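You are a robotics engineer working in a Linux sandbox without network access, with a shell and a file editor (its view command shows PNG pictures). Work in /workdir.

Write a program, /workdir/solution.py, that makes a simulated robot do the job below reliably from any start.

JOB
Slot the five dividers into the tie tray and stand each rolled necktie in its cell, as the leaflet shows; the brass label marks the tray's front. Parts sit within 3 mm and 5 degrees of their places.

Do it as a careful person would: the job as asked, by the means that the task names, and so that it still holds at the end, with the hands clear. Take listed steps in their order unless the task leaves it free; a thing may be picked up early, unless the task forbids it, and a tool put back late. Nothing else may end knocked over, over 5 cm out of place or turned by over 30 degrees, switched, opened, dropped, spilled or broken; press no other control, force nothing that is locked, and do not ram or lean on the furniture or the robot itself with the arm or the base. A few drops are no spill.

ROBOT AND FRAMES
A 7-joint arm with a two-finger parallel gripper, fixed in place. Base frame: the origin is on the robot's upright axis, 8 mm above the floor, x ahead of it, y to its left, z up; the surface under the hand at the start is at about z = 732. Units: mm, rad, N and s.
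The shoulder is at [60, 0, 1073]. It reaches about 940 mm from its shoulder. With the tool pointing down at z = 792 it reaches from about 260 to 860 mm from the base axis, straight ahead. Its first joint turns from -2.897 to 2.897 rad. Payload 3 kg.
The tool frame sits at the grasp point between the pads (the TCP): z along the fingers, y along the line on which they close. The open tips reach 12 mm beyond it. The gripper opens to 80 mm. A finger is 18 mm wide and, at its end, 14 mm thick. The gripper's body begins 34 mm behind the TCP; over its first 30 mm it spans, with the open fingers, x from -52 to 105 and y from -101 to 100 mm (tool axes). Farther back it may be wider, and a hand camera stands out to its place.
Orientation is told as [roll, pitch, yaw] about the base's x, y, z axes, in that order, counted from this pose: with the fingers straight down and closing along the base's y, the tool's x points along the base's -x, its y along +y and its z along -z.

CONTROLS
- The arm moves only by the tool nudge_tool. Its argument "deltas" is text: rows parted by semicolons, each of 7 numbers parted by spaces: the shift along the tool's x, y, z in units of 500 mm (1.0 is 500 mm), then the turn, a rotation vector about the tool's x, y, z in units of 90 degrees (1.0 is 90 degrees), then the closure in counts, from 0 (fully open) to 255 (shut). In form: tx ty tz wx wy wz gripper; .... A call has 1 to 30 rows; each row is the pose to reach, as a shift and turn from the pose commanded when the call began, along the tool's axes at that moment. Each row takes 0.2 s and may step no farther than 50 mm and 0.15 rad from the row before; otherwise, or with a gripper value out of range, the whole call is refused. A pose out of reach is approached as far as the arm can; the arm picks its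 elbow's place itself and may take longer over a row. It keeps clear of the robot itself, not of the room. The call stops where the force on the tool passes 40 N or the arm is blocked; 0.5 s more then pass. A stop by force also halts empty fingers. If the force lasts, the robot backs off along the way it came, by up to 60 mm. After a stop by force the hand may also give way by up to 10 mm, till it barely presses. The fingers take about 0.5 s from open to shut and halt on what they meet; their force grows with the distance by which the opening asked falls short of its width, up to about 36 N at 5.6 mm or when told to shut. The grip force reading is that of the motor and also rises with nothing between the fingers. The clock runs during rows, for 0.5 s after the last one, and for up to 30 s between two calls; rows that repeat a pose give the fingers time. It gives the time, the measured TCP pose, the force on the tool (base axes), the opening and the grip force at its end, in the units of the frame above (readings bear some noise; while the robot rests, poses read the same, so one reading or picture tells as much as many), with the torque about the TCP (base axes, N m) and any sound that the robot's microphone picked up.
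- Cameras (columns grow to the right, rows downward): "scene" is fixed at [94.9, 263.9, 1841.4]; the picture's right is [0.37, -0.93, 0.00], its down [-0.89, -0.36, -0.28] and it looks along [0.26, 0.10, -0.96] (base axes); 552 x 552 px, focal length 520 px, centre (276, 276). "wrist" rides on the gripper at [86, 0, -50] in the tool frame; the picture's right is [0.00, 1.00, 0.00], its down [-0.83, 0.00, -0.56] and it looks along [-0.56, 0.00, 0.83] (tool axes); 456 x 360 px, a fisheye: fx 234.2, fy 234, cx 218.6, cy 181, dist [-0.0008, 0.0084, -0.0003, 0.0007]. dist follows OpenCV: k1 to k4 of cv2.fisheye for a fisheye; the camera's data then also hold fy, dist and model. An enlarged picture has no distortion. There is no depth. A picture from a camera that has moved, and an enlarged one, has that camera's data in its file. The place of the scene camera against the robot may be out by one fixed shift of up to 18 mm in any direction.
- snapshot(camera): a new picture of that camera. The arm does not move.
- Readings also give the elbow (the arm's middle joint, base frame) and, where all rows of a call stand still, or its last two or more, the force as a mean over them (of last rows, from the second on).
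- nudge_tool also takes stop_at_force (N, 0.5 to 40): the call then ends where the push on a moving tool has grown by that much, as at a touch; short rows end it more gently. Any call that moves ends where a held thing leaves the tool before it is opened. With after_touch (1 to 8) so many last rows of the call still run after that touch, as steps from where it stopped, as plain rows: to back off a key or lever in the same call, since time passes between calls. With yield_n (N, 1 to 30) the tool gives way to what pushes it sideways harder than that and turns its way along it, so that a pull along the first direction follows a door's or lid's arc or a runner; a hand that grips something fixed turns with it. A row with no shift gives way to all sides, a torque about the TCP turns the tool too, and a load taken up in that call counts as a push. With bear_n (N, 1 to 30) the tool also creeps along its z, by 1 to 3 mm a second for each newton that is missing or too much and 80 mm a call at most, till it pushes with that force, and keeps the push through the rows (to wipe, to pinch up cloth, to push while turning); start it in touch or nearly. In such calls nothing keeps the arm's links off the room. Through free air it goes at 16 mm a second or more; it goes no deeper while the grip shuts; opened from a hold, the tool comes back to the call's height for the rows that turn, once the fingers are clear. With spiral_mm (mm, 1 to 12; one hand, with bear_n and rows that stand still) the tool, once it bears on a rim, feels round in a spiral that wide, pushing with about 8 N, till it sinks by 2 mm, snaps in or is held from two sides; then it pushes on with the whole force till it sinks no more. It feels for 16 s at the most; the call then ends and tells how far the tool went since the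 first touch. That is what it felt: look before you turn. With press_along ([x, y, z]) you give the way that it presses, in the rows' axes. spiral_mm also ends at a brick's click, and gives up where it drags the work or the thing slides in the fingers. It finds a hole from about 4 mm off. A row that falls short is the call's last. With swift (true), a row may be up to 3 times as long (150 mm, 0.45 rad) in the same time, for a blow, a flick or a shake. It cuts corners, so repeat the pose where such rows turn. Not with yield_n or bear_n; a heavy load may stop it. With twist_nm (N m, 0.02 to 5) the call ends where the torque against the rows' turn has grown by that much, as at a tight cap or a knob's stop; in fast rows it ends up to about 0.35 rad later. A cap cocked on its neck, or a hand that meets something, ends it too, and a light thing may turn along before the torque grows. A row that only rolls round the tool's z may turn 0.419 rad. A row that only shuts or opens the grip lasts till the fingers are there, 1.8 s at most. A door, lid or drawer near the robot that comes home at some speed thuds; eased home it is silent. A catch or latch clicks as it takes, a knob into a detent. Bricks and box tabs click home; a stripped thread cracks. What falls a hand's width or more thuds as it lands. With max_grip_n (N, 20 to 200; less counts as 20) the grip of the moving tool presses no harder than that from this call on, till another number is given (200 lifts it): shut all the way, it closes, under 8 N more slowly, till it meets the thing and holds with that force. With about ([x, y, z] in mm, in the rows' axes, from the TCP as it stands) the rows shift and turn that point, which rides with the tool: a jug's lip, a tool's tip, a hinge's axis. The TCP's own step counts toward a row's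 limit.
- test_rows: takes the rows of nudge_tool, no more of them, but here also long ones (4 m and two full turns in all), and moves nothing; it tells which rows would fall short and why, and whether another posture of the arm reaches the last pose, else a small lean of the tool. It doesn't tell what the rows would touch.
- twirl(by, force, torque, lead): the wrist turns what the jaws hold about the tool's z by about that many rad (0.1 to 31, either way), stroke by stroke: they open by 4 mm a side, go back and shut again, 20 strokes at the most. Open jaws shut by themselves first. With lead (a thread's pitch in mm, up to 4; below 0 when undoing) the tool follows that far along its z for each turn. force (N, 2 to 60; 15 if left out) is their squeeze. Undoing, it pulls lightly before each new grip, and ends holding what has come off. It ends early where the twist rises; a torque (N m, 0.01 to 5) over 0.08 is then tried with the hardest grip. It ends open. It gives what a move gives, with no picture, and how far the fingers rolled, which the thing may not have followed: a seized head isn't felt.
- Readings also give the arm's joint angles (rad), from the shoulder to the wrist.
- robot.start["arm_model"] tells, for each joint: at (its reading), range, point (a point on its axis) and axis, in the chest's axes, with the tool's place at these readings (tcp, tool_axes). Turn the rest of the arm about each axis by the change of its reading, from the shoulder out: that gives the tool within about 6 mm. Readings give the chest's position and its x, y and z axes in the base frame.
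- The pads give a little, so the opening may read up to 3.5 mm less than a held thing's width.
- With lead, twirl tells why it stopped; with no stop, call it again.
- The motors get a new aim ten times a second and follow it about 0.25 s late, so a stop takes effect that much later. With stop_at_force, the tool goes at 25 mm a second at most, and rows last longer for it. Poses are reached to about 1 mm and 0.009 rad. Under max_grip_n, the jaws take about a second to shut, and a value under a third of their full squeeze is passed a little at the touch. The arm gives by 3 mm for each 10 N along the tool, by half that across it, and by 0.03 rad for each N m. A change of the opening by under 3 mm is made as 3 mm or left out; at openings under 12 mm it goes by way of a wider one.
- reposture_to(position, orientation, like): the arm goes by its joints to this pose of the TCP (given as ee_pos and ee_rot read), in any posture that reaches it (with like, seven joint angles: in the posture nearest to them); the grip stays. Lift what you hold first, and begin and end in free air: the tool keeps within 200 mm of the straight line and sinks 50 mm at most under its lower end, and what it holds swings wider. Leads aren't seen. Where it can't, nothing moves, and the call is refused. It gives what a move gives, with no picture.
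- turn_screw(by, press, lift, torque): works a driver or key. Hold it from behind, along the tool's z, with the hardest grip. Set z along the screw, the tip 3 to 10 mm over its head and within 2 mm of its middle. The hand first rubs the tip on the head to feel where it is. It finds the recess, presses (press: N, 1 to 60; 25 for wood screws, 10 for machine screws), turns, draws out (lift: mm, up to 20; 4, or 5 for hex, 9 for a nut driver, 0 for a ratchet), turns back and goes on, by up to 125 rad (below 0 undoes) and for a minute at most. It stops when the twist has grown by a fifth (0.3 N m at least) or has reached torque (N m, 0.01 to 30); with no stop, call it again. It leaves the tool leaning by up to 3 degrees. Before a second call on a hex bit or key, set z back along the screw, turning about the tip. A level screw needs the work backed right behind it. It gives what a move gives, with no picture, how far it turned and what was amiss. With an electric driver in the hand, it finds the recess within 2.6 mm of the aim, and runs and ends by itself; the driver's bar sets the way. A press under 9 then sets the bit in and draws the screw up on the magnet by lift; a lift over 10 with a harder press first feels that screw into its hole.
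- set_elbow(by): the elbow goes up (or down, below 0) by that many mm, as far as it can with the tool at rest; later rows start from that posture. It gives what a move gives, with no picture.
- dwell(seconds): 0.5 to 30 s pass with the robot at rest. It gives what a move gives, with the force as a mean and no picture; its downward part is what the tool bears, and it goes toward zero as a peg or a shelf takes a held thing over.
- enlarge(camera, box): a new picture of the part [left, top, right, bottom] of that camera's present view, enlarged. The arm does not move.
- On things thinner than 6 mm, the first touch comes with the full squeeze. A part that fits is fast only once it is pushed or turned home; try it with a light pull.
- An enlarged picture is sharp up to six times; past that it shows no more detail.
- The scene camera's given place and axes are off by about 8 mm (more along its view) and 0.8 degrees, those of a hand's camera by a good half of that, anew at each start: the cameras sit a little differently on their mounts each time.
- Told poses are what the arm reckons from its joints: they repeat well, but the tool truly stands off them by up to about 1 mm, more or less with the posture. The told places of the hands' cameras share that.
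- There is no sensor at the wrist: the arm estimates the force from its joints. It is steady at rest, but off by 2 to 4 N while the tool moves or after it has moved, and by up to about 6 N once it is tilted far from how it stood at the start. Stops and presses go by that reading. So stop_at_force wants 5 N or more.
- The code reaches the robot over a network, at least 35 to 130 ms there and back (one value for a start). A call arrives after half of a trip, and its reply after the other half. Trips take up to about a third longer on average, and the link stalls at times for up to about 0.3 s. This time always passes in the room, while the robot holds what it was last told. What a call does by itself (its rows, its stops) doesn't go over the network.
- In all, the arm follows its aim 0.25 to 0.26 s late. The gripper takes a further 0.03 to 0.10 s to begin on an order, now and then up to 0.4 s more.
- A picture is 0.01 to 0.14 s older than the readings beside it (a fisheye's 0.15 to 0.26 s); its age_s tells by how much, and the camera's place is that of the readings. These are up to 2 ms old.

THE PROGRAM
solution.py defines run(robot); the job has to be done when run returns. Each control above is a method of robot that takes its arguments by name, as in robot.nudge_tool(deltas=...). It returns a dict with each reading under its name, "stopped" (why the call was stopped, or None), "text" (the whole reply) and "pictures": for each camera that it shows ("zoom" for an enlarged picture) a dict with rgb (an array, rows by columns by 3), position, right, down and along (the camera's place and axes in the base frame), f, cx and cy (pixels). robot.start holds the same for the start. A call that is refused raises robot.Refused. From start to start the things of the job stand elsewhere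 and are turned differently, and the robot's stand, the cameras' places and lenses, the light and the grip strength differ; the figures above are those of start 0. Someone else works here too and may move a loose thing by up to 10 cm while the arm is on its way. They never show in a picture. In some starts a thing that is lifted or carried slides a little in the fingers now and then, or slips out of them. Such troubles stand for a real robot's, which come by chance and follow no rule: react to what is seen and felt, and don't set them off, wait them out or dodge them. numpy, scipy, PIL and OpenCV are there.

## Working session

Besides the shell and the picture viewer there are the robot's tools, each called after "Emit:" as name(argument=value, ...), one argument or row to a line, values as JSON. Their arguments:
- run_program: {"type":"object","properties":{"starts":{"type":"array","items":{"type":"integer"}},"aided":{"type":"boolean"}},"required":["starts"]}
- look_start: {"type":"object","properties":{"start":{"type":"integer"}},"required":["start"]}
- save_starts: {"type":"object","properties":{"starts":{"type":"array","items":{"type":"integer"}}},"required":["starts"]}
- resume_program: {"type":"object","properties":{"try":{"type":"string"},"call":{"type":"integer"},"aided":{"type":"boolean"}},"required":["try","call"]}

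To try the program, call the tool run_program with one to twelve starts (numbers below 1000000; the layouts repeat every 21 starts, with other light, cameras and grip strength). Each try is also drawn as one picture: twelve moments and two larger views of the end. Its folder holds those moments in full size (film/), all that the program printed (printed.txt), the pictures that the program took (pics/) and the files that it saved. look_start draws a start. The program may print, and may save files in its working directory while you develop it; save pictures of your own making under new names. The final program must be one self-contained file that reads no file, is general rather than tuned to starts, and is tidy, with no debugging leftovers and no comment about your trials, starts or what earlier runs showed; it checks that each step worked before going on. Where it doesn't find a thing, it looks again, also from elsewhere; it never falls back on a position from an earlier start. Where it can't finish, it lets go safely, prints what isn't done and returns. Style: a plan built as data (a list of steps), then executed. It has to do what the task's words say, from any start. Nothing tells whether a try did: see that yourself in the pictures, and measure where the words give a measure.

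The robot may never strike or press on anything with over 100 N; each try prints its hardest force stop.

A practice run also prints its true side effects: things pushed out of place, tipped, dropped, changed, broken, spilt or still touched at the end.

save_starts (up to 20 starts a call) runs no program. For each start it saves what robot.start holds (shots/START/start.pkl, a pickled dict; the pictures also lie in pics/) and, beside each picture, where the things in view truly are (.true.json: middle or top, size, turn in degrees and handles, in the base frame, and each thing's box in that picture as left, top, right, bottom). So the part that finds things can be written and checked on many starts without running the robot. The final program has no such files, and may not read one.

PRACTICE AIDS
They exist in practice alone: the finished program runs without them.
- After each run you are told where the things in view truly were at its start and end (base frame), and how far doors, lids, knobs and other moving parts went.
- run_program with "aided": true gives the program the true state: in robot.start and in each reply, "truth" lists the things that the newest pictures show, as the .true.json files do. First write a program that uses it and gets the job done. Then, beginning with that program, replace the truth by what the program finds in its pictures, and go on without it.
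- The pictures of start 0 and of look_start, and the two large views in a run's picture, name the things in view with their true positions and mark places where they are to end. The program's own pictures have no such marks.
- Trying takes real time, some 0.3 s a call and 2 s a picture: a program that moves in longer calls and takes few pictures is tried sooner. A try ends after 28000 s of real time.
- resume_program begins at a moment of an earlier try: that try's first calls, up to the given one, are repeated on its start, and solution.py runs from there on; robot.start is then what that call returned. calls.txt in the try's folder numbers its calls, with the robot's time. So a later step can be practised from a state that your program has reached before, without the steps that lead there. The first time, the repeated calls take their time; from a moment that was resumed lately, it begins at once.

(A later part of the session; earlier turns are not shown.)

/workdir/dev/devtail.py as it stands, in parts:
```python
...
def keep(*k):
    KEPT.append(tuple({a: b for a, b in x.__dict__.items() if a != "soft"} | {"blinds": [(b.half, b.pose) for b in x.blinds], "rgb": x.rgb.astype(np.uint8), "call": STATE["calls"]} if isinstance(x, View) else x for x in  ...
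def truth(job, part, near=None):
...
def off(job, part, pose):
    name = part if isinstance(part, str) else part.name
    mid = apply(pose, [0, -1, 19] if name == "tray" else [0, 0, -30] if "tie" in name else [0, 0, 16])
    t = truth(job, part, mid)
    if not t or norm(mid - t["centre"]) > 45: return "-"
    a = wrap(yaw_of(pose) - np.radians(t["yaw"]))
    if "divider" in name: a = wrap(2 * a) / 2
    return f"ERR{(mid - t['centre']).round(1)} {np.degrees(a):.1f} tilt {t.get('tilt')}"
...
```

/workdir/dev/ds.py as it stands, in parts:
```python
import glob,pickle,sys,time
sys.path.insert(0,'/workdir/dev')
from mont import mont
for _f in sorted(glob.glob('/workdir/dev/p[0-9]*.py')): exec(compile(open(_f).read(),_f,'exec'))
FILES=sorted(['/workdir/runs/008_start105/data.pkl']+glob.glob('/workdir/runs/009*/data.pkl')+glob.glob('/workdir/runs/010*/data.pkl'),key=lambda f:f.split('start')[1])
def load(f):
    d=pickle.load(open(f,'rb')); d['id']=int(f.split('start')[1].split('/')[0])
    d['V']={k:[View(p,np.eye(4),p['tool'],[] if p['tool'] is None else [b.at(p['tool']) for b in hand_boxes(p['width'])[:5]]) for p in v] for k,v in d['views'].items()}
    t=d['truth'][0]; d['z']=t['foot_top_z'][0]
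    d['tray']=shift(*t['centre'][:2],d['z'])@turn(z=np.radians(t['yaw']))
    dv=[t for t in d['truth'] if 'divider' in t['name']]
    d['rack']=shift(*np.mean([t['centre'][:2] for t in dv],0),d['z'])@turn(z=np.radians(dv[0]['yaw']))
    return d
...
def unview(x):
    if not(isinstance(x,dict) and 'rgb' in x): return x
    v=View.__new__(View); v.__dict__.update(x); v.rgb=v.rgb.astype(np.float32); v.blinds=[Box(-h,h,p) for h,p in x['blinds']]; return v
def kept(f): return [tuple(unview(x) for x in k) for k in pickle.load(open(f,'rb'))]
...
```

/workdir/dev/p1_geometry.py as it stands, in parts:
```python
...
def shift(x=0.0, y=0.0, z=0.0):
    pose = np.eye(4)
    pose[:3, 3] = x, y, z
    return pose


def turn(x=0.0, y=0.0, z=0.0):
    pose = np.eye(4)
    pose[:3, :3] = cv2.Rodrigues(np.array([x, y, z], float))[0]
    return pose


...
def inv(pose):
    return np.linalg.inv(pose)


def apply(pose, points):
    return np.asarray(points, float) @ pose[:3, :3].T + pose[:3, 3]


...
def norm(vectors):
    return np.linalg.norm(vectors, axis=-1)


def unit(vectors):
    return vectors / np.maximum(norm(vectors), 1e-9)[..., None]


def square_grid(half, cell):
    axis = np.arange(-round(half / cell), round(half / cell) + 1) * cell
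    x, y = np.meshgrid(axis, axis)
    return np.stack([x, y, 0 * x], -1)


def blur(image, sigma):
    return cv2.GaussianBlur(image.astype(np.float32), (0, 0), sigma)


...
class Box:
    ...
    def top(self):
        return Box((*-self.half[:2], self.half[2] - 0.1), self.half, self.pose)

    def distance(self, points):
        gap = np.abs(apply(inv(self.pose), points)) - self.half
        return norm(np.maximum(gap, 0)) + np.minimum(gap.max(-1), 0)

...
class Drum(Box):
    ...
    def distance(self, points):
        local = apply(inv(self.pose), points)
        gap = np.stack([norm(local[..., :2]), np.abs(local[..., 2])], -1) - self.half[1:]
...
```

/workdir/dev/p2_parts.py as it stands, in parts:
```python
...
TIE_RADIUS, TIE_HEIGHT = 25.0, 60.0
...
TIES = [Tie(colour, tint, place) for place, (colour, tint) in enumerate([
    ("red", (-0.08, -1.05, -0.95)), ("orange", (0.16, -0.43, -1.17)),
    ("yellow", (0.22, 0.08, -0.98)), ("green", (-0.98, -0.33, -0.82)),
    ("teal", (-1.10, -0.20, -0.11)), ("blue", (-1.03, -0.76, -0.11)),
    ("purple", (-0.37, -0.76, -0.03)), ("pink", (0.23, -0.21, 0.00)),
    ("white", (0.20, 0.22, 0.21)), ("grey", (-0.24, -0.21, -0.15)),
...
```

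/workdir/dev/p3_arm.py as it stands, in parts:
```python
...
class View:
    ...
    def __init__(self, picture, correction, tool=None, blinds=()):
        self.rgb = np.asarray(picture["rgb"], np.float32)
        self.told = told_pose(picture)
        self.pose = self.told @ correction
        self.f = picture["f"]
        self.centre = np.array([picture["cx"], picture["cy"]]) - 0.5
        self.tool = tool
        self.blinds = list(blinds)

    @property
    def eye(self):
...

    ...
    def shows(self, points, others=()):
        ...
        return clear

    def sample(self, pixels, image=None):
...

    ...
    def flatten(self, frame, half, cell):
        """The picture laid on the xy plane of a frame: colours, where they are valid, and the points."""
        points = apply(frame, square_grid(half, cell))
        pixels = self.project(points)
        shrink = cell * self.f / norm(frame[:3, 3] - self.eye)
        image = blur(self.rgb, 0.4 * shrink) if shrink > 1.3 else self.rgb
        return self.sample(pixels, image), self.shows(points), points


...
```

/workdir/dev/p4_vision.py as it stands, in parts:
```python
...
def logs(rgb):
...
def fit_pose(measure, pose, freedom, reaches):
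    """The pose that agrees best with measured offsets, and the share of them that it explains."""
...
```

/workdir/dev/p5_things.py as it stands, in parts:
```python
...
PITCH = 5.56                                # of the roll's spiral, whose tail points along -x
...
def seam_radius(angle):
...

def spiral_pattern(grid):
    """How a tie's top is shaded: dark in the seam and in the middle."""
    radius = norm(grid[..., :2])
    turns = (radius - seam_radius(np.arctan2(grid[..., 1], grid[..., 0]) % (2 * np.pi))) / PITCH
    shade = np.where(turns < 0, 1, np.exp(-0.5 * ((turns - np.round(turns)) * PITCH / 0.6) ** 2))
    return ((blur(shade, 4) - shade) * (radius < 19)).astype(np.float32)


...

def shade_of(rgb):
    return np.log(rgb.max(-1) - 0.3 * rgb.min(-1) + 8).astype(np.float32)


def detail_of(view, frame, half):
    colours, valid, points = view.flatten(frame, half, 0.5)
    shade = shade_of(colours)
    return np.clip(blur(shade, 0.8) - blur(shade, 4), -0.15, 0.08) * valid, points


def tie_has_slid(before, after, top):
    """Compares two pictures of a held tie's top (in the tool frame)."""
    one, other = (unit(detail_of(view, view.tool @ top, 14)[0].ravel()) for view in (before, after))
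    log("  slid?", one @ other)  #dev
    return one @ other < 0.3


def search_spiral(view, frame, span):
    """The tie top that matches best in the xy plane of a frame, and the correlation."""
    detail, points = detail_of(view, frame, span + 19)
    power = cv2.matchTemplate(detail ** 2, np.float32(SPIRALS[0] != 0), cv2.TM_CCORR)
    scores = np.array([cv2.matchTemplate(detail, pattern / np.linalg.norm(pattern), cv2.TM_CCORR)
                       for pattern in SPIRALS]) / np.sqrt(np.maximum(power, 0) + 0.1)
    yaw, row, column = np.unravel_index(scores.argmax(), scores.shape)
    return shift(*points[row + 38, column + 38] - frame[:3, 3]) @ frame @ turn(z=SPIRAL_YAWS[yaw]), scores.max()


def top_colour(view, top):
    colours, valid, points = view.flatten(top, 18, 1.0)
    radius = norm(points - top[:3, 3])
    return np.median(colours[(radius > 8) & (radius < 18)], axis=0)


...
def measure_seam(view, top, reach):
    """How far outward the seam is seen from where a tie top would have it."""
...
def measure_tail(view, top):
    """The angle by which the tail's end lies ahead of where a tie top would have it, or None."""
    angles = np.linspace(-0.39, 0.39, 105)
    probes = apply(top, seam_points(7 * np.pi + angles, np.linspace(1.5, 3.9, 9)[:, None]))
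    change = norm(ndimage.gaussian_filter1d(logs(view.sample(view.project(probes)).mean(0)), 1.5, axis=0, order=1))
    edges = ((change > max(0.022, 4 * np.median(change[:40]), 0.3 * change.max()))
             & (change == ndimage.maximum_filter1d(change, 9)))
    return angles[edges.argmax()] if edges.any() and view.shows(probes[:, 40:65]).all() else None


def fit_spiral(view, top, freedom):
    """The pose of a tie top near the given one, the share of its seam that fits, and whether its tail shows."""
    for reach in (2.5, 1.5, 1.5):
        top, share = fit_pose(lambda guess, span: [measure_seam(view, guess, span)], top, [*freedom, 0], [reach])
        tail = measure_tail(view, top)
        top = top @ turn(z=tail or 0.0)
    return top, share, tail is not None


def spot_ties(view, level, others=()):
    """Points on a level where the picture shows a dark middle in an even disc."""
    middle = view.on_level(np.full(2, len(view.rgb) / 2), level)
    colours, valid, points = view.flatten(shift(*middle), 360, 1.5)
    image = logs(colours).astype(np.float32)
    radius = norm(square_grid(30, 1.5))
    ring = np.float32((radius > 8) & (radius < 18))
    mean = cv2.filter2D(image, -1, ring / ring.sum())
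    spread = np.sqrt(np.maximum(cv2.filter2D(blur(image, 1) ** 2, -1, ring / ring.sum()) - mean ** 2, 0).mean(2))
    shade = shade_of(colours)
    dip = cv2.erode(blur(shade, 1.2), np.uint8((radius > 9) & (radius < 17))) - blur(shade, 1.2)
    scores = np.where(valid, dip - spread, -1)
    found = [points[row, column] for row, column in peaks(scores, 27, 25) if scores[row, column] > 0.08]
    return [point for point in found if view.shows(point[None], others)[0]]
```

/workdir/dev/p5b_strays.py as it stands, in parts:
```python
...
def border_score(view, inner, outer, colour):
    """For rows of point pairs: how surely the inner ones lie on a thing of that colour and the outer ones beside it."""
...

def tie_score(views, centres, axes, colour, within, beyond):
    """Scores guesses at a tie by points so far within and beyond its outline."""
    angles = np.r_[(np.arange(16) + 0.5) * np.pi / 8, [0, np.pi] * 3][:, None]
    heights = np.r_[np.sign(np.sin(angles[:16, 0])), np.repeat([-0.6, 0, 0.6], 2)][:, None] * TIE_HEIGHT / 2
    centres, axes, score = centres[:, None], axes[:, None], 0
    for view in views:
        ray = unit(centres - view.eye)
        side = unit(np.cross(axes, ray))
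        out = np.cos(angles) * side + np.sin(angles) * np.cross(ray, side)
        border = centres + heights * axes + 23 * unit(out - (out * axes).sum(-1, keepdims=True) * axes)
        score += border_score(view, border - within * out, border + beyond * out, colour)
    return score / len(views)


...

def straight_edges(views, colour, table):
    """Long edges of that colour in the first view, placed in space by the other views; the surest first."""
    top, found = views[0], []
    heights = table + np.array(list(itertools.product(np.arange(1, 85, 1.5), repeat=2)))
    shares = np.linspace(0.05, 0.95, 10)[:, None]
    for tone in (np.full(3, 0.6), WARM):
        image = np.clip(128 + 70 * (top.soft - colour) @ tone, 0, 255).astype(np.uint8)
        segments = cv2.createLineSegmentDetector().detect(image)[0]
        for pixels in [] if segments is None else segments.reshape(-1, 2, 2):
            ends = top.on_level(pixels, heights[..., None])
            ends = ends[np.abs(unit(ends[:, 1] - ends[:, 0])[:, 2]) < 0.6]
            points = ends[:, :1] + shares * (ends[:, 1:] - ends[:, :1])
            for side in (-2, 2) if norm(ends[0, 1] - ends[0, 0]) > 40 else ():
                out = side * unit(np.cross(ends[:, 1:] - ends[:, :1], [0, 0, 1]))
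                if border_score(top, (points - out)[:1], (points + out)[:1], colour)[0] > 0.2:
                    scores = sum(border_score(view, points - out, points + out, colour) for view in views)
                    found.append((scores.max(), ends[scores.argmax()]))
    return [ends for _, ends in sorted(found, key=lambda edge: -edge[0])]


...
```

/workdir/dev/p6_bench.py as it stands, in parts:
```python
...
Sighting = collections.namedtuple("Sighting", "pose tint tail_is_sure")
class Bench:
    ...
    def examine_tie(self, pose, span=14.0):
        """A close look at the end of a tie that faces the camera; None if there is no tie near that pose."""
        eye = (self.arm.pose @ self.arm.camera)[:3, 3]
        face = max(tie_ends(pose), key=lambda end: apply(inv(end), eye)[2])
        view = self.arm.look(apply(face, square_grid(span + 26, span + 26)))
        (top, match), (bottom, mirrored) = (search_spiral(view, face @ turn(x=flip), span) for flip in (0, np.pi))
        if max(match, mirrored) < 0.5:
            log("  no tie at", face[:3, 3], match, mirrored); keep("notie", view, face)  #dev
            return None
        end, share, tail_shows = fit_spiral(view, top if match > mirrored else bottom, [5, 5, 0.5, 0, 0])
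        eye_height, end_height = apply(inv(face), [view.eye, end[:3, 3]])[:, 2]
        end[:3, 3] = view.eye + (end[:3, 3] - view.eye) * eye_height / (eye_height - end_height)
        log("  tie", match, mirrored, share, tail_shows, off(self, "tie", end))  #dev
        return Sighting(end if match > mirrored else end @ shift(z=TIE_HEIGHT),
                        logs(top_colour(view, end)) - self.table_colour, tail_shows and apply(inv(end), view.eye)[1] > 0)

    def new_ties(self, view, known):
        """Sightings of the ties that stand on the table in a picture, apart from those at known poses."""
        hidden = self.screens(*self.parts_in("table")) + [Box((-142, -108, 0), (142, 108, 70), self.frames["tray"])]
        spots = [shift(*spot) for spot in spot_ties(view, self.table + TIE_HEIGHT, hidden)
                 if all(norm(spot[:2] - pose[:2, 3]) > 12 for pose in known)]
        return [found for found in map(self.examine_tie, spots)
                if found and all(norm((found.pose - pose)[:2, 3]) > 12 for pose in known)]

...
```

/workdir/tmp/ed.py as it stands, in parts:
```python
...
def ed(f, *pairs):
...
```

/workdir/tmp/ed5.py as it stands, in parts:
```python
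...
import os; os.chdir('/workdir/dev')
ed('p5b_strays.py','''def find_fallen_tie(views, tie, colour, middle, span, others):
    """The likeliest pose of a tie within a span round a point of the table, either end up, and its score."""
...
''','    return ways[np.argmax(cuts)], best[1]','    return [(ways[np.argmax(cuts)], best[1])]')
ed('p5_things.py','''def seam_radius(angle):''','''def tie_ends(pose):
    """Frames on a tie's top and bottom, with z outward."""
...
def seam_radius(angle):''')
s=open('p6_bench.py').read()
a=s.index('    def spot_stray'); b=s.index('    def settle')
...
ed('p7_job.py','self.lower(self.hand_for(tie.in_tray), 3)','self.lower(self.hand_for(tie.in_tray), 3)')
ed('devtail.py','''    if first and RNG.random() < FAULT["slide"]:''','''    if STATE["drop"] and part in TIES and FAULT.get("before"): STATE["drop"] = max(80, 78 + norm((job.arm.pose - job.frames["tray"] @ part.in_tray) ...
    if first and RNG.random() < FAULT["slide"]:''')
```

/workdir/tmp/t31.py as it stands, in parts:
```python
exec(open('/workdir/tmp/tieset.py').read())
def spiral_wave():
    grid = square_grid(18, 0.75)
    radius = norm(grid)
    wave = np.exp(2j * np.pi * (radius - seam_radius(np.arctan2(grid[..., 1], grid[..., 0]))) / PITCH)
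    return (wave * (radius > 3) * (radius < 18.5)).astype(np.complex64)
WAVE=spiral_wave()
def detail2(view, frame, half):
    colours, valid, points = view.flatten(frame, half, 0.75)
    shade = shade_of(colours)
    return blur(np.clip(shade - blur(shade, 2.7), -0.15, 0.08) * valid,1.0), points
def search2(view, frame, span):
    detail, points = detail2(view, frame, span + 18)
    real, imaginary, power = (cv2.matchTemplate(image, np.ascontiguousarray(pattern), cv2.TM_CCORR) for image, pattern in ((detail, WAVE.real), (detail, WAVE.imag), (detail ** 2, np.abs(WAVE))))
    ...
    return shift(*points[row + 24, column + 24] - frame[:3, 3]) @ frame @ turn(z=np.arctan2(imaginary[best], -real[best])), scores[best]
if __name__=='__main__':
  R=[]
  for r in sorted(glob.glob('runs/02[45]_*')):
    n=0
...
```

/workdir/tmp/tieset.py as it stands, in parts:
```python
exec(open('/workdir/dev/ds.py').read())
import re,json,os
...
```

```bash
cd /workdir && cat runs/02[45]*/log.txt | grep "  tie 0" | awk '$5<0.95' | sed -E 's/ +/ /g' | cut -d' ' -f3- | sort -k3 | uniq | awk 'NR%3==0' | cut -c1-80 | head -30; cat > tmp/ed6.py <<'E'
import sys; sys.path.insert(0,'/workdir/dev')
from ed import ed
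import os; os.chdir('/workdir/dev')
def cut(f,a,b,new):
    s=open(f).read(); i=s.index(a); j=s.index(b,i); open(f,'w').write(s[:i]+new+s[j:])
cut('p5_things.py','def spiral_pattern','def shade_of','''def spiral_wave():
    """A wave whose crests follow the seam of a tie's top."""
    grid = square_grid(18, 0.75)
    radius = norm(grid)
    wave = np.exp(2j * np.pi * (radius - seam_radius(np.arctan2(grid[..., 1], grid[..., 0]))) / PITCH)
    return (wave * (radius > 3) * (radius < 18.5)).astype(np.complex64)


WAVE = spiral_wave()


''')
cut('p5_things.py','def detail_of','def tie_has_slid','''def detail_of(view, frame, half):
    colours, valid, points = view.flatten(frame, half, 0.75)
    shade = shade_of(colours)
    return blur(np.clip(shade - blur(shade, 2.7), -0.15, 0.08) * valid, 1.0), points


''')
cut('p5_things.py','def search_spiral','def top_colour','''def search_spiral(view, frame, span):
    """The end of a tie that matches best in the xy plane of a frame, with the tie's own axes, and the correlation."""
    def correlate(image, pattern):
        return cv2.matchTemplate(image, np.ascontiguousarray(pattern), cv2.TM_CCORR)

    detail, points = detail_of(view, frame, span + 18)
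    power = (np.maximum(correlate(detail ** 2, np.abs(WAVE)), 0) + 0.02) * np.abs(WAVE).sum() / 2
    echoes = [1j * correlate(detail, wave.imag) - correlate(detail, wave.real) for wave in (WAVE, WAVE[::-1])] / np.sqrt(power)
    best = mirrored, row, column = np.unravel_index(np.abs(echoes).argmax(), echoes.shape)
    middle = points[row + len(WAVE) // 2, column + len(WAVE) // 2]
    return shift(*middle - frame[:3, 3]) @ frame @ turn(x=np.pi * mirrored) @ turn(z=np.angle(echoes[best])), abs(echoes[best])


''')
cut('p5_things.py','def fit_spiral','def spot_ties','''def fit_spiral(views, end, freedom):
    """Refines the frame on a tie's end; also gives the share of the seam that fits."""
    return fit_pose(lambda guess, reach: [measure_seam(view, guess, reach) for view in views], end, freedom, [2.5, 2, 1.5, 1.5])


def tie_behind(end, eye):
    """The pose of the tie whose end is seen from there."""
    return end @ shift(z=TIE_HEIGHT * (apply(inv(end), eye)[2] < 0))


''')
ed('p5_things.py','np.linspace(-0.39, 0.39, 105)','np.linspace(-0.24, 0.24, 65)','4 * np.median(change[:40])','4 * np.median(change[:30])','view.shows(probes[:, 40:65])','view.shows(probes[:, 20:45])')
cut('p6_bench.py','        (top, match), (bottom','    def new_ties','''        end, match = search_spiral(view, face, span)
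        end, share = fit_spiral([view], end, [5, 5, 0, 0, 0, 0.5])
        if match < 0.5 or share < 0.85:
            log("  no tie at", face[:3, 3], match, share)  #dev
            return None
        tail = measure_tail(view, end)
        end = end @ turn(z=tail or 0.0)
        log("  tie", match, share, tail, off(self, "tie", end))  #dev
        return Sighting(tie_behind(end, eye), logs(top_colour(view, end)) - self.table_colour,
                        tail is not None and apply(inv(end), eye)[1] > 0)

''')
cut('p5b_strays.py','def tie_score','def straight_edges','''def spot_lumps(views, colour, middle, span, others):
    """Points within a span round a point of the table where all views show a lump of a tie's size and that colour."""
    angles = np.arange(20)[:, None] * np.pi / 10

    def scores(centres, within, beyond):
        total = 0
        for view in views:
            ray = unit(centres - view.eye)[:, None]
            side = unit(np.cross(ray, [1, 0, 0]))
            out = np.cos(angles) * side + np.sin(angles) * np.cross(ray, side)
            total += border_score(view, centres[:, None] + within * out, centres[:, None] + beyond * out, colour)
        return total / len(views)

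    grid = (square_grid(span, span / 25)[:, :, None] + np.outer(np.arange(24, 100, 5), [0, 0, 1]) + middle).reshape(-1, 3)
    grid = grid[np.min([box.distance(grid) for box in others], axis=0) > 17]
    fits, lumps = np.mean([scores(grid, *radii) for radii in RADII], axis=0), []
    while len(lumps) < 4 and fits.max() > 0.15:
        lumps.append(grid[fits.argmax()])
        log("   lump", lumps[-1], fits.max())  #dev
        fits[norm(grid - lumps[-1]) < 55] = 0
    return lumps


def find_fallen_tie(views, centre, others):
    """The pose of the tie near a point, by the spiral on whichever end shows, and the share of its seam that fits."""
    best = []
    for tilt in np.linspace(0.05, np.pi / 2, 11):
        for heading in np.linspace(0, 2 * np.pi, round(44 * np.sin(tilt)), endpoint=False):
            face = shift(*centre) @ turn(z=heading) @ turn(y=tilt) @ shift(z=TIE_HEIGHT / 2)
            found = [(view, *search_spiral(view, face, 24)) for view in views
                     if unit(apply(inv(face), view.eye))[2] > 0.25 and view.shows(face[None, :3, 3], others)[0]]
            best = max(best, [(view, end, match) for view, end, match in found if match > 0.5],
                       key=lambda found: sum(match - 0.48 for _, _, match in found))
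    log("   spiral", [(views.index(v), round(float(m), 2)) for v, e, m in best])  #dev
    if not best:
        return np.eye(4), 0.0
    views, ends, _ = zip(*sorted(best, key=lambda found: -found[2]))
    rays = [unit(end[:3, 3] - view.eye) for view, end in zip(views, ends)]
    weights = [1.003 * np.eye(3) - np.outer(ray, ray) for ray in rays]
    crossing = np.linalg.solve(sum(weights), sum(weight @ end[:3, 3] for weight, end in zip(weights, ends)))
    end, share = fit_spiral(views, shift(*crossing - ends[0][:3, 3]) @ ends[0], [3, 3, 3, 0.1, 0.1, 0.5])
    return tie_behind(end, views[0].eye), share


''')
ed('p3_arm.py','''        image = blur(self.rgb, 0.4 * shrink) if shrink > 1.3 else self.rgb
        return self.sample(pixels, image), self.shows(points), points
''','''        if shrink not in self.blurred:
            self.blurred[shrink] = blur(self.rgb, 0.4 * max(shrink, 0.1))
        return self.sample(pixels, self.blurred[shrink]), self.shows(points), points
''','shrink = cell * self.f / norm(frame[:3, 3] - self.eye)','shrink = round(cell * self.f / norm(frame[:3, 3] - self.eye))',
'''        self.blinds = list(blinds)
''','''        self.blinds = list(blinds)
        self.blurred = {}
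''')
ed('devtail.py','if a != "soft"}','if a not in ("soft", "blurred")}')
ed('ds.py','v.__dict__.update(x);','v.__dict__.update(x,blurred={});')
E
python3 tmp/ed6.py; cat > tmp/t32.py <<'E'
exec(open('/workdir/dev/ds.py').read())
def log(*a): pass
def tiesets(runs,maxn=99):
    for r in runs:
        seen=[]
        for k in pickle.load(open(r+'/data.pkl','rb')):
            if k[0]!='stray' or 'tie' not in k[1] or len(k)<10: continue
            name,colour,middle,span,others,frames,truth=k[1:8]
            i=[t.name for t in TIES].index(name); others=[globals()[t](-h,h,p) for t,h,p in others]
            T=[t for t in truth if 'neck' in t['name'] and min(b.distance(np.array([t['centre']]))[0] for b in others)>0]
            if not T: continue
            t=min(T,key=lambda t:norm(middle-t['centre']))
            if norm((middle-t['centre'])[:2])>span: continue
            key=(name,span>100)
            if seen.count(key)>=maxn: continue
            seen.append(key)
            yield r[5:],name,colour,middle,span,others,t,[unview(v) for v in k[8:]]
if __name__=='__main__':
  for r,name,colour,middle,span,others,t,views in tiesets(sorted(glob.glob('runs/02[45]_*')),2):
    out=[]
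    for RADII in ([(21,43)],[(21,43),(25,34)],[(14,40),(20,44),(26,38)]):
        L=spot_lumps(views,colour,middle,span,others); d=[norm(l-t['centre']) for l in L]
        out.append(f"{np.argmin(d)}/{len(L)} {(L[np.argmin(d)]-t['centre']).round()}" if L else '-')
    print(r,name[:6],round(span),t.get('tilt'),*out,sep=' | ')
E
python3 tmp/t32.py | sed -E 's/ +/ /g'
```

```text
0.56 0.3 0.65 False ERR[ 10.7 -17.4 -38. ] -98.0 tilt 0
0.56 0.31 0.66 False ERR[ 10.4 -17.4 -38. ] -98.0 tilt 0
0.58 0.3 0.66 False ERR[ 10.6 -17.8 -38. ] -98.0 tilt 0
0.57 0.3 0.67 False ERR[ 10.6 -17.8 -38. ] -84.7 tilt 0
0.58 0.3 0.69 False ERR[ 10.2 -17.4 -38. ] -84.7 tilt 0
0.57 0.3 0.69 False ERR[ 10.6 -17.3 -38. ] -84.7 tilt 0
0.57 0.3 0.69 True ERR[ 10.5 -17.8 -38. ] -84.7 tilt 0
0.56 0.3 0.7 False ERR[ 10.6 -17.7 -38. ] -84.7 tilt 0
0.61 0.34 0.74 True ERR[-1.8 1.9 -0.5] 5.1 tilt 0
0.61 0.35 0.8 True ERR[-2.5 2.2 -0.5] 5.1 tilt 0
0.71 0.41 0.89 True ERR[-1.1 2. -1. ] 3.9 tilt 0
0.81 0.43 0.92 True ERR[-0.1 0.5 -1. ] -21.9 tilt 0
0.74 0.39 0.94 True ERR[-0.3 0.2 -1.4] -1.4 tilt 0
024_start203 | grey t | 200 | 0 | 0/4 [ 27. -125. 52.] | 0/4 [ 27. -117. 62.] | 0/4 [ 51. -109. 47.]
024_start203 | grey t | 200 | 0 | 0/4 [-12. -13. -7.] | 0/4 [-20. -13. -7.] | 0/4 [-20. -13. -7.]
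024_start203 | grey t | 56 | 0 | 1/4 [ 2. 5. -2.] | 0/4 [ 0. 3. -7.] | 1/4 [ 7. 10. -7.]
024_start203 | grey t | 56 | 0 | 1/4 [24. 4. -7.] | 1/4 [22. 6. -7.] | 2/4 [17. 11. -7.]
024_start203 | teal t | 200 | 0 | 0/1 [-0. 1. 17.] | 0/2 [-0. 1. 7.] | 0/2 [-0. 1. 12.]
024_start203 | teal t | 56 | 0 | 0/1 [ 0. 3. 22.] | 0/2 [ 0. 3. 12.] | 0/2 [-2. 1. 17.]
024_start203 | purple | 200 | 0 | 0/1 [-0. 1. 22.] | 0/2 [-0. 1. 12.] | 0/2 [-0. 1. 12.]
024_start203 | purple | 56 | 0 | 0/1 [ 0. 3. 22.] | 0/2 [ 0. 1. 12.] | 0/2 [ 0. 3. 12.]
024_start203 | teal t | 200 | 0 | 0/1 [ 2. -0. 17.] | 0/2 [ 2. -0. 12.] | 0/2 [ 2. -0. 12.]
024_start203 | teal t | 56 | 0 | 0/1 [ 2. 3. 22.] | 0/2 [ 0. 3. 12.] | 0/2 [ 2. 3. 12.]
024_start203 | purple | 200 | 0 | 0/2 [ 1. 5. 17.] | 0/2 [ 1. 5. 12.] | 0/2 [ 1. 5. 12.]
024_start203 | purple | 56 | 0 | 0/1 [ 1. 3. 22.] | 0/2 [ 1. 1. 12.] | 0/2 [ 1. 1. 12.]
024_start7 | red ti | 200 | 0 | 0/3 [ 1. -0. 19.] | 0/2 [ 1. -0. 9.] | 0/3 [ 1. -0. 9.]
024_start7 | red ti | 56 | 0 | 0/2 [-1. 1. 19.] | 0/2 [-1. 1. 14.] | 0/2 [-1. -1. 14.]
024_start7 | red ti | 200 | 0 | 0/4 [-3. 2. 19.] | 0/2 [-3. 2. 14.] | 0/4 [5. 2. 4.]
024_start7 | red ti | 56 | 0 | 0/3 [-2. -0. 24.] | 0/2 [ 1. -0. 14.] | 0/2 [1. 2. 9.]
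024_start7 | white | 200 | 0 | 0/4 [ 1. -3. 14.] | 0/4 [ 1. -3. 14.] | 0/4 [-7. -3. 19.]
024_start7 | white | 56 | 0 | 0/4 [-3. -0. 24.] | 0/4 [-3. -0. 14.] | 0/4 [-3. -0. 14.]
025_start2 | red ti | 200 | 0 | 0/2 [ 5. 3. 13.] | 0/2 [5. 3. 8.] | 0/2 [-3. 3. 18.]
025_start2 | red ti | 56 | 0 | 0/2 [ 0. -0. 23.] | 0/2 [ 0. -0. 13.] | 0/2 [ 0. -0. 13.]
025_start2 | blue t | 200 | 0 | 0/2 [-1. 1. 20.] | 0/2 [7. 1. 5.] | 0/2 [-1. 1. 15.]
025_start2 | blue t | 56 | 0 | 0/2 [ 1. -1. 20.] | 0/2 [ 1. -1. 5.] | 0/2 [ 1. -3. 10.]
025_start2 | white | 200 | 0 | 0/4 [ 4. 1. 18.] | 0/4 [ 4. 1. 13.] | 0/4 [ 4. 1. 13.]
025_start2 | white | 56 | 0 | 0/4 [ 1. -3. 23.] | 0/4 [ 3. -3. 13.] | 0/4 [-1. -1. 18.]
025_start203 | green | 200 | 53 | 0/3 [ -0. -5. -10.] | 0/3 [ -0. -5. -10.] | 0/2 [-0. -5. -5.]
025_start203 | green | 56 | 53 | 0/2 [-2. -4. 0.] | 0/2 [ 2. -8. -10.] | 0/2 [ 0. -4. -10.]
025_start203 | white | 200 | 134 | 0/4 [4. 3. 5.] | 0/4 [4. 3. 5.] | 0/4 [-4. 3. 0.]
025_start203 | white | 56 | 134 | 0/4 [-2. 1. 0.] | 0/4 [3. 6. 5.] | 0/4 [-2. 4. 0.]
025_start203 | grey t | 200 | 59 | 0/4 [-3. 3. 4.] | 0/4 [-3. 3. -1.] | 0/4 [-3. 3. -1.]
025_start203 | grey t | 56 | 59 | 0/2 [ 1. 4. -6.] | 0/2 [ 1. 4. -6.] | 0/4 [ 3. -0. -6.]
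025_start224 | orange | 200 | 0 | 0/4 [ 0. -1. 18.] | 0/4 [ 0. -1. 13.] | 0/4 [ 0. -1. 13.]
025_start224 | orange | 56 | 0 | 0/4 [ 0. 2. 23.] | 0/4 [ 0. 2. 13.] | 0/4 [ 0. 2. 13.]
025_start4 | green | 200 | 51 | 0/2 [ 0. 3. -16.] | 0/3 [ 0. 3. -16.] | 0/2 [ 0. 3. -6.]
025_start4 | green | 56 | 51 | 0/2 [ 4. 2. -21.] | 0/2 [ 6. 2. -21.] | 0/2 [ 2. 5. -6.]
025_start4 | purple | 200 | 90 | 0/2 [ 1. -0. -2.] | 0/2 [ 1. 8. -2.] | 0/2 [ 1. -0. -2.]
025_start4 | purple | 56 | 90 | 0/2 [-4. 3. -2.] | 0/2 [ 1. -2. 3.] | 0/2 [-2. 3. -2.]
025_start4 | purple | 56 | 90 | 0/2 [-3. 1. -2.] | 0/2 [-1. -1. -2.] | 0/2 [-3. 1. -2.]
025_start4 | purple | 200 | 90 | 0/2 [-1. 3. -2.] | 0/2 [-1. 3. -2.] | 0/2 [-1. 3. -2.]
```

```bash
cd /workdir; wc dev/*.py; cat dev/p5b_strays.py
```

```text
    40    119   2067 dev/base0.py
     7     34    253 dev/cfg.py
    48    108   2820 dev/collect.py
    70    626   5176 dev/devtail.py
    60    274   3534 dev/ds.py
     7     15    210 dev/ed.py
     4     14    289 dev/mk.py
    13     30    625 dev/mont.py
   114    355   3062 dev/p1_geometry.py
    62    462   3192 dev/p2_parts.py
   242   1292  11139 dev/p3_arm.py
   174   1219   9434 dev/p4_vision.py
   173   1108   8432 dev/p5_things.py
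   129   1019   7677 dev/p5b_strays.py
   338   2212  19445 dev/p6_bench.py
   549   3138  28218 dev/p7_job.py
    66    189   4483 dev/x1.py
  2096  12214 110056 total
# ---------------------------------------------------------------- parts that have fallen, in any pose

def likeness(colours, colour):
    """How well log colours fit a thing's own, in light or shade."""
    gap = colours - colour
    light = gap.mean(-1)
    hue_spread = 0.12 + 0.2 * norm(colour - colour.mean())
    return np.exp(-0.5 * ((norm(gap - light[..., None]) / hue_spread) ** 2 + (light / 0.7) ** 2))


def border_score(view, inner, outer, colour):
    """For rows of point pairs: how surely the inner ones lie on a thing of that colour and the outer ones beside it."""
    inner, outer = view.project(inner), view.project(outer)
    own, beside = view.sample(inner, view.soft), view.sample(outer, view.soft)
    return (likeness(own, colour) * np.tanh(3 * norm(own - beside)) * view.inside(inner) * view.inside(outer)).mean(1)


def spot_lumps(views, colour, middle, span, others):
    """Points within a span round a point of the table where all views show a lump of a tie's size and that colour."""
    angles = np.arange(20)[:, None] * np.pi / 10

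    def scores(centres, within, beyond):
        total = 0
        for view in views:
            ray = unit(centres - view.eye)[:, None]
            side = unit(np.cross(ray, [1, 0, 0]))
            out = np.cos(angles) * side + np.sin(angles) * np.cross(ray, side)
            total += border_score(view, centres[:, None] + within * out, centres[:, None] + beyond * out, colour)
        return total / len(views)

    grid = (square_grid(span, span / 25)[:, :, None] + np.outer(np.arange(24, 100, 5), [0, 0, 1]) + middle).reshape(-1, 3)
    grid = grid[np.min([box.distance(grid) for box in others], axis=0) > 17]
    fits, lumps = np.mean([scores(grid, *radii) for radii in RADII], axis=0), []
    while len(lumps) < 4 and fits.max() > 0.15:
        lumps.append(grid[fits.argmax()])
        log("   lump", lumps[-1], fits.max())  #dev
        fits[norm(grid - lumps[-1]) < 55] = 0
    return lumps


def find_fallen_tie(views, centre, others):
    """The pose of the tie near a point, by the spiral on whichever end shows, and the share of its seam that fits."""
    best = []
    for tilt in np.linspace(0.05, np.pi / 2, 11):
        for heading in np.linspace(0, 2 * np.pi, round(44 * np.sin(tilt)), endpoint=False):
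            face = shift(*centre) @ turn(z=heading) @ turn(y=tilt) @ shift(z=TIE_HEIGHT / 2)
            found = [(view, *search_spiral(view, face, 24)) for view in views
                     if unit(apply(inv(face), view.eye))[2] > 0.25 and view.shows(face[None, :3, 3], others)[0]]
            best = max(best, [(view, end, match) for view, end, match in found if match > 0.5],
                       key=lambda found: sum(match - 0.48 for _, _, match in found))
    log("   spiral", [(views.index(v), round(float(m), 2)) for v, e, m in best])  #dev
    if not best:
        return np.eye(4), 0.0
    views, ends, _ = zip(*sorted(best, key=lambda found: -found[2]))
    rays = [unit(end[:3, 3] - view.eye) for view, end in zip(views, ends)]
    weights = [1.003 * np.eye(3) - np.outer(ray, ray) for ray in rays]
    crossing = np.linalg.solve(sum(weights), sum(weight @ end[:3, 3] for weight, end in zip(weights, ends)))
    end, share = fit_spiral(views, shift(*crossing - ends[0][:3, 3]) @ ends[0], [3, 3, 3, 0.1, 0.1, 0.5])
    return tie_behind(end, views[0].eye), share


def straight_edges(views, colour, table):
    """Long edges of that colour in the first view, placed in space by the other views; the surest first."""
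    top, found = views[0], []
    heights = table + np.array(list(itertools.product(np.arange(1, 85, 1.5), repeat=2)))
    shares = np.linspace(0.05, 0.95, 10)[:, None]
    for tone in (np.full(3, 0.6), WARM):
        image = np.clip(128 + 70 * (top.soft - colour) @ tone, 0, 255).astype(np.uint8)
        segments = cv2.createLineSegmentDetector().detect(image)[0]
        for pixels in [] if segments is None else segments.reshape(-1, 2, 2):
            ends = top.on_level(pixels, heights[..., None])
            ends = ends[np.abs(unit(ends[:, 1] - ends[:, 0])[:, 2]) < 0.6]
            points = ends[:, :1] + shares * (ends[:, 1:] - ends[:, :1])
            for side in (-2, 2) if norm(ends[0, 1] - ends[0, 0]) > 40 else ():
                out = side * unit(np.cross(ends[:, 1:] - ends[:, :1], [0, 0, 1]))
                if border_score(top, (points - out)[:1], (points + out)[:1], colour)[0] > 0.2:
                    scores = sum(border_score(view, points - out, points + out, colour) for view in views)
                    found.append((scores.max(), ends[scores.argmax()]))
    return [ends for _, ends in sorted(found, key=lambda edge: -edge[0])]


def divider_score(views, divider, poses, colour, depth):
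    half, poses = divider.length / 2, np.array(poses)
    inner, outer = (np.array([(x, 0, z) for x in np.linspace(8 - half, half - 8, 12) for z in (-out, 32 + out)]
                             + [(side * (half + out), 0, z) for side in (-1, 1) for z in (6, 13, 19, 26)])
                    @ poses[:, :3, :3].transpose(0, 2, 1) + poses[:, None, :3, 3] for out in (-depth, depth))
    return np.mean([border_score(view, inner, outer, colour) for view in views], axis=0)


def outline_score(views, box, colour, others):
    """Like border_score, for as much of a box's outline as the other things leave in sight."""
    total, seen = 0.0, 0
    for view in views:
        points, _, out = visible_outline(view, [box], others, 2, 6.0)
        if len(points):
            total += len(points) * border_score(view, (points - 1.5 * out)[None], (points + 1.5 * out)[None], colour)[0]
            seen += len(points)
    return total / max(seen, 25 * len(views))


def find_fallen_divider(views, divider, colour, table, others, likely):
    """The likeliest pose of a divider, lying anyhow or in one of the poses given, and its score."""
    guesses = [(1.0, pose) for pose in likely]
    edges = [ends for ends in straight_edges(views, colour, table)
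             if min(box.distance(np.linspace(*ends, 5)[1:4]).max() for box in others) > 1.5]
    for first, last in edges[:16]:
        frame = shift(*(first + last) / 2) @ turn(*Rotation.align_vectors([last - first], [[1, 0, 0]])[0].as_rotvec())
        play = abs(divider.length - norm(last - first)) / 2 + 4
        rolls = [frame @ turn(x=roll) for roll in np.arange(0, 2 * np.pi, 0.1)]
        poses = np.concatenate([rolls @ shift(x, y) for x in np.arange(-play, play, 4) for y in (-2, 2)])
        scores = divider_score(views, divider, poses, colour, 3)
        guesses.append((scores.max(), poses[scores.argmax()]))
    best, core = (np.eye(4), 0.0), divider.box.skin(8) * [1, 0, 1]
    for rough, pose in sorted(guesses, key=lambda guess: -guess[0])[:8]:
        pose, share = fit_outline(views, [divider.box], pose, [5, 5, 5, 0.2, 0.05, 0.05], None, others)
        score = outline_score(views, divider.box.at(pose), colour, others)
        buried = np.min([box.distance(apply(pose, core)) for box in others], axis=0) < 0
        log("   divider guess", S(pose), rough, share, score, buried.mean())  #dev
        if score > best[1] and buried.mean() < 0.2:
            best = pose, score
    notches = np.array(divider.notches)[:, None] + np.outer([-4, 0, 4], [0, 0, 1])
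    ways = [best[0], best[0] @ shift(z=DIVIDER_HEIGHT) @ turn(x=np.pi)]
    cuts = [np.mean([border_score(view, apply(way, notches + [x, 0, 0]), apply(way, notches), colour)
                     * view.shows(apply(way, divider.notches), others) for view in views for x in (-7, 7)])
            + 0.05 * way[2, 2] for way in ways]
    log("   notches", cuts)  #dev
    return [(ways[np.argmax(cuts)], best[1])]
```

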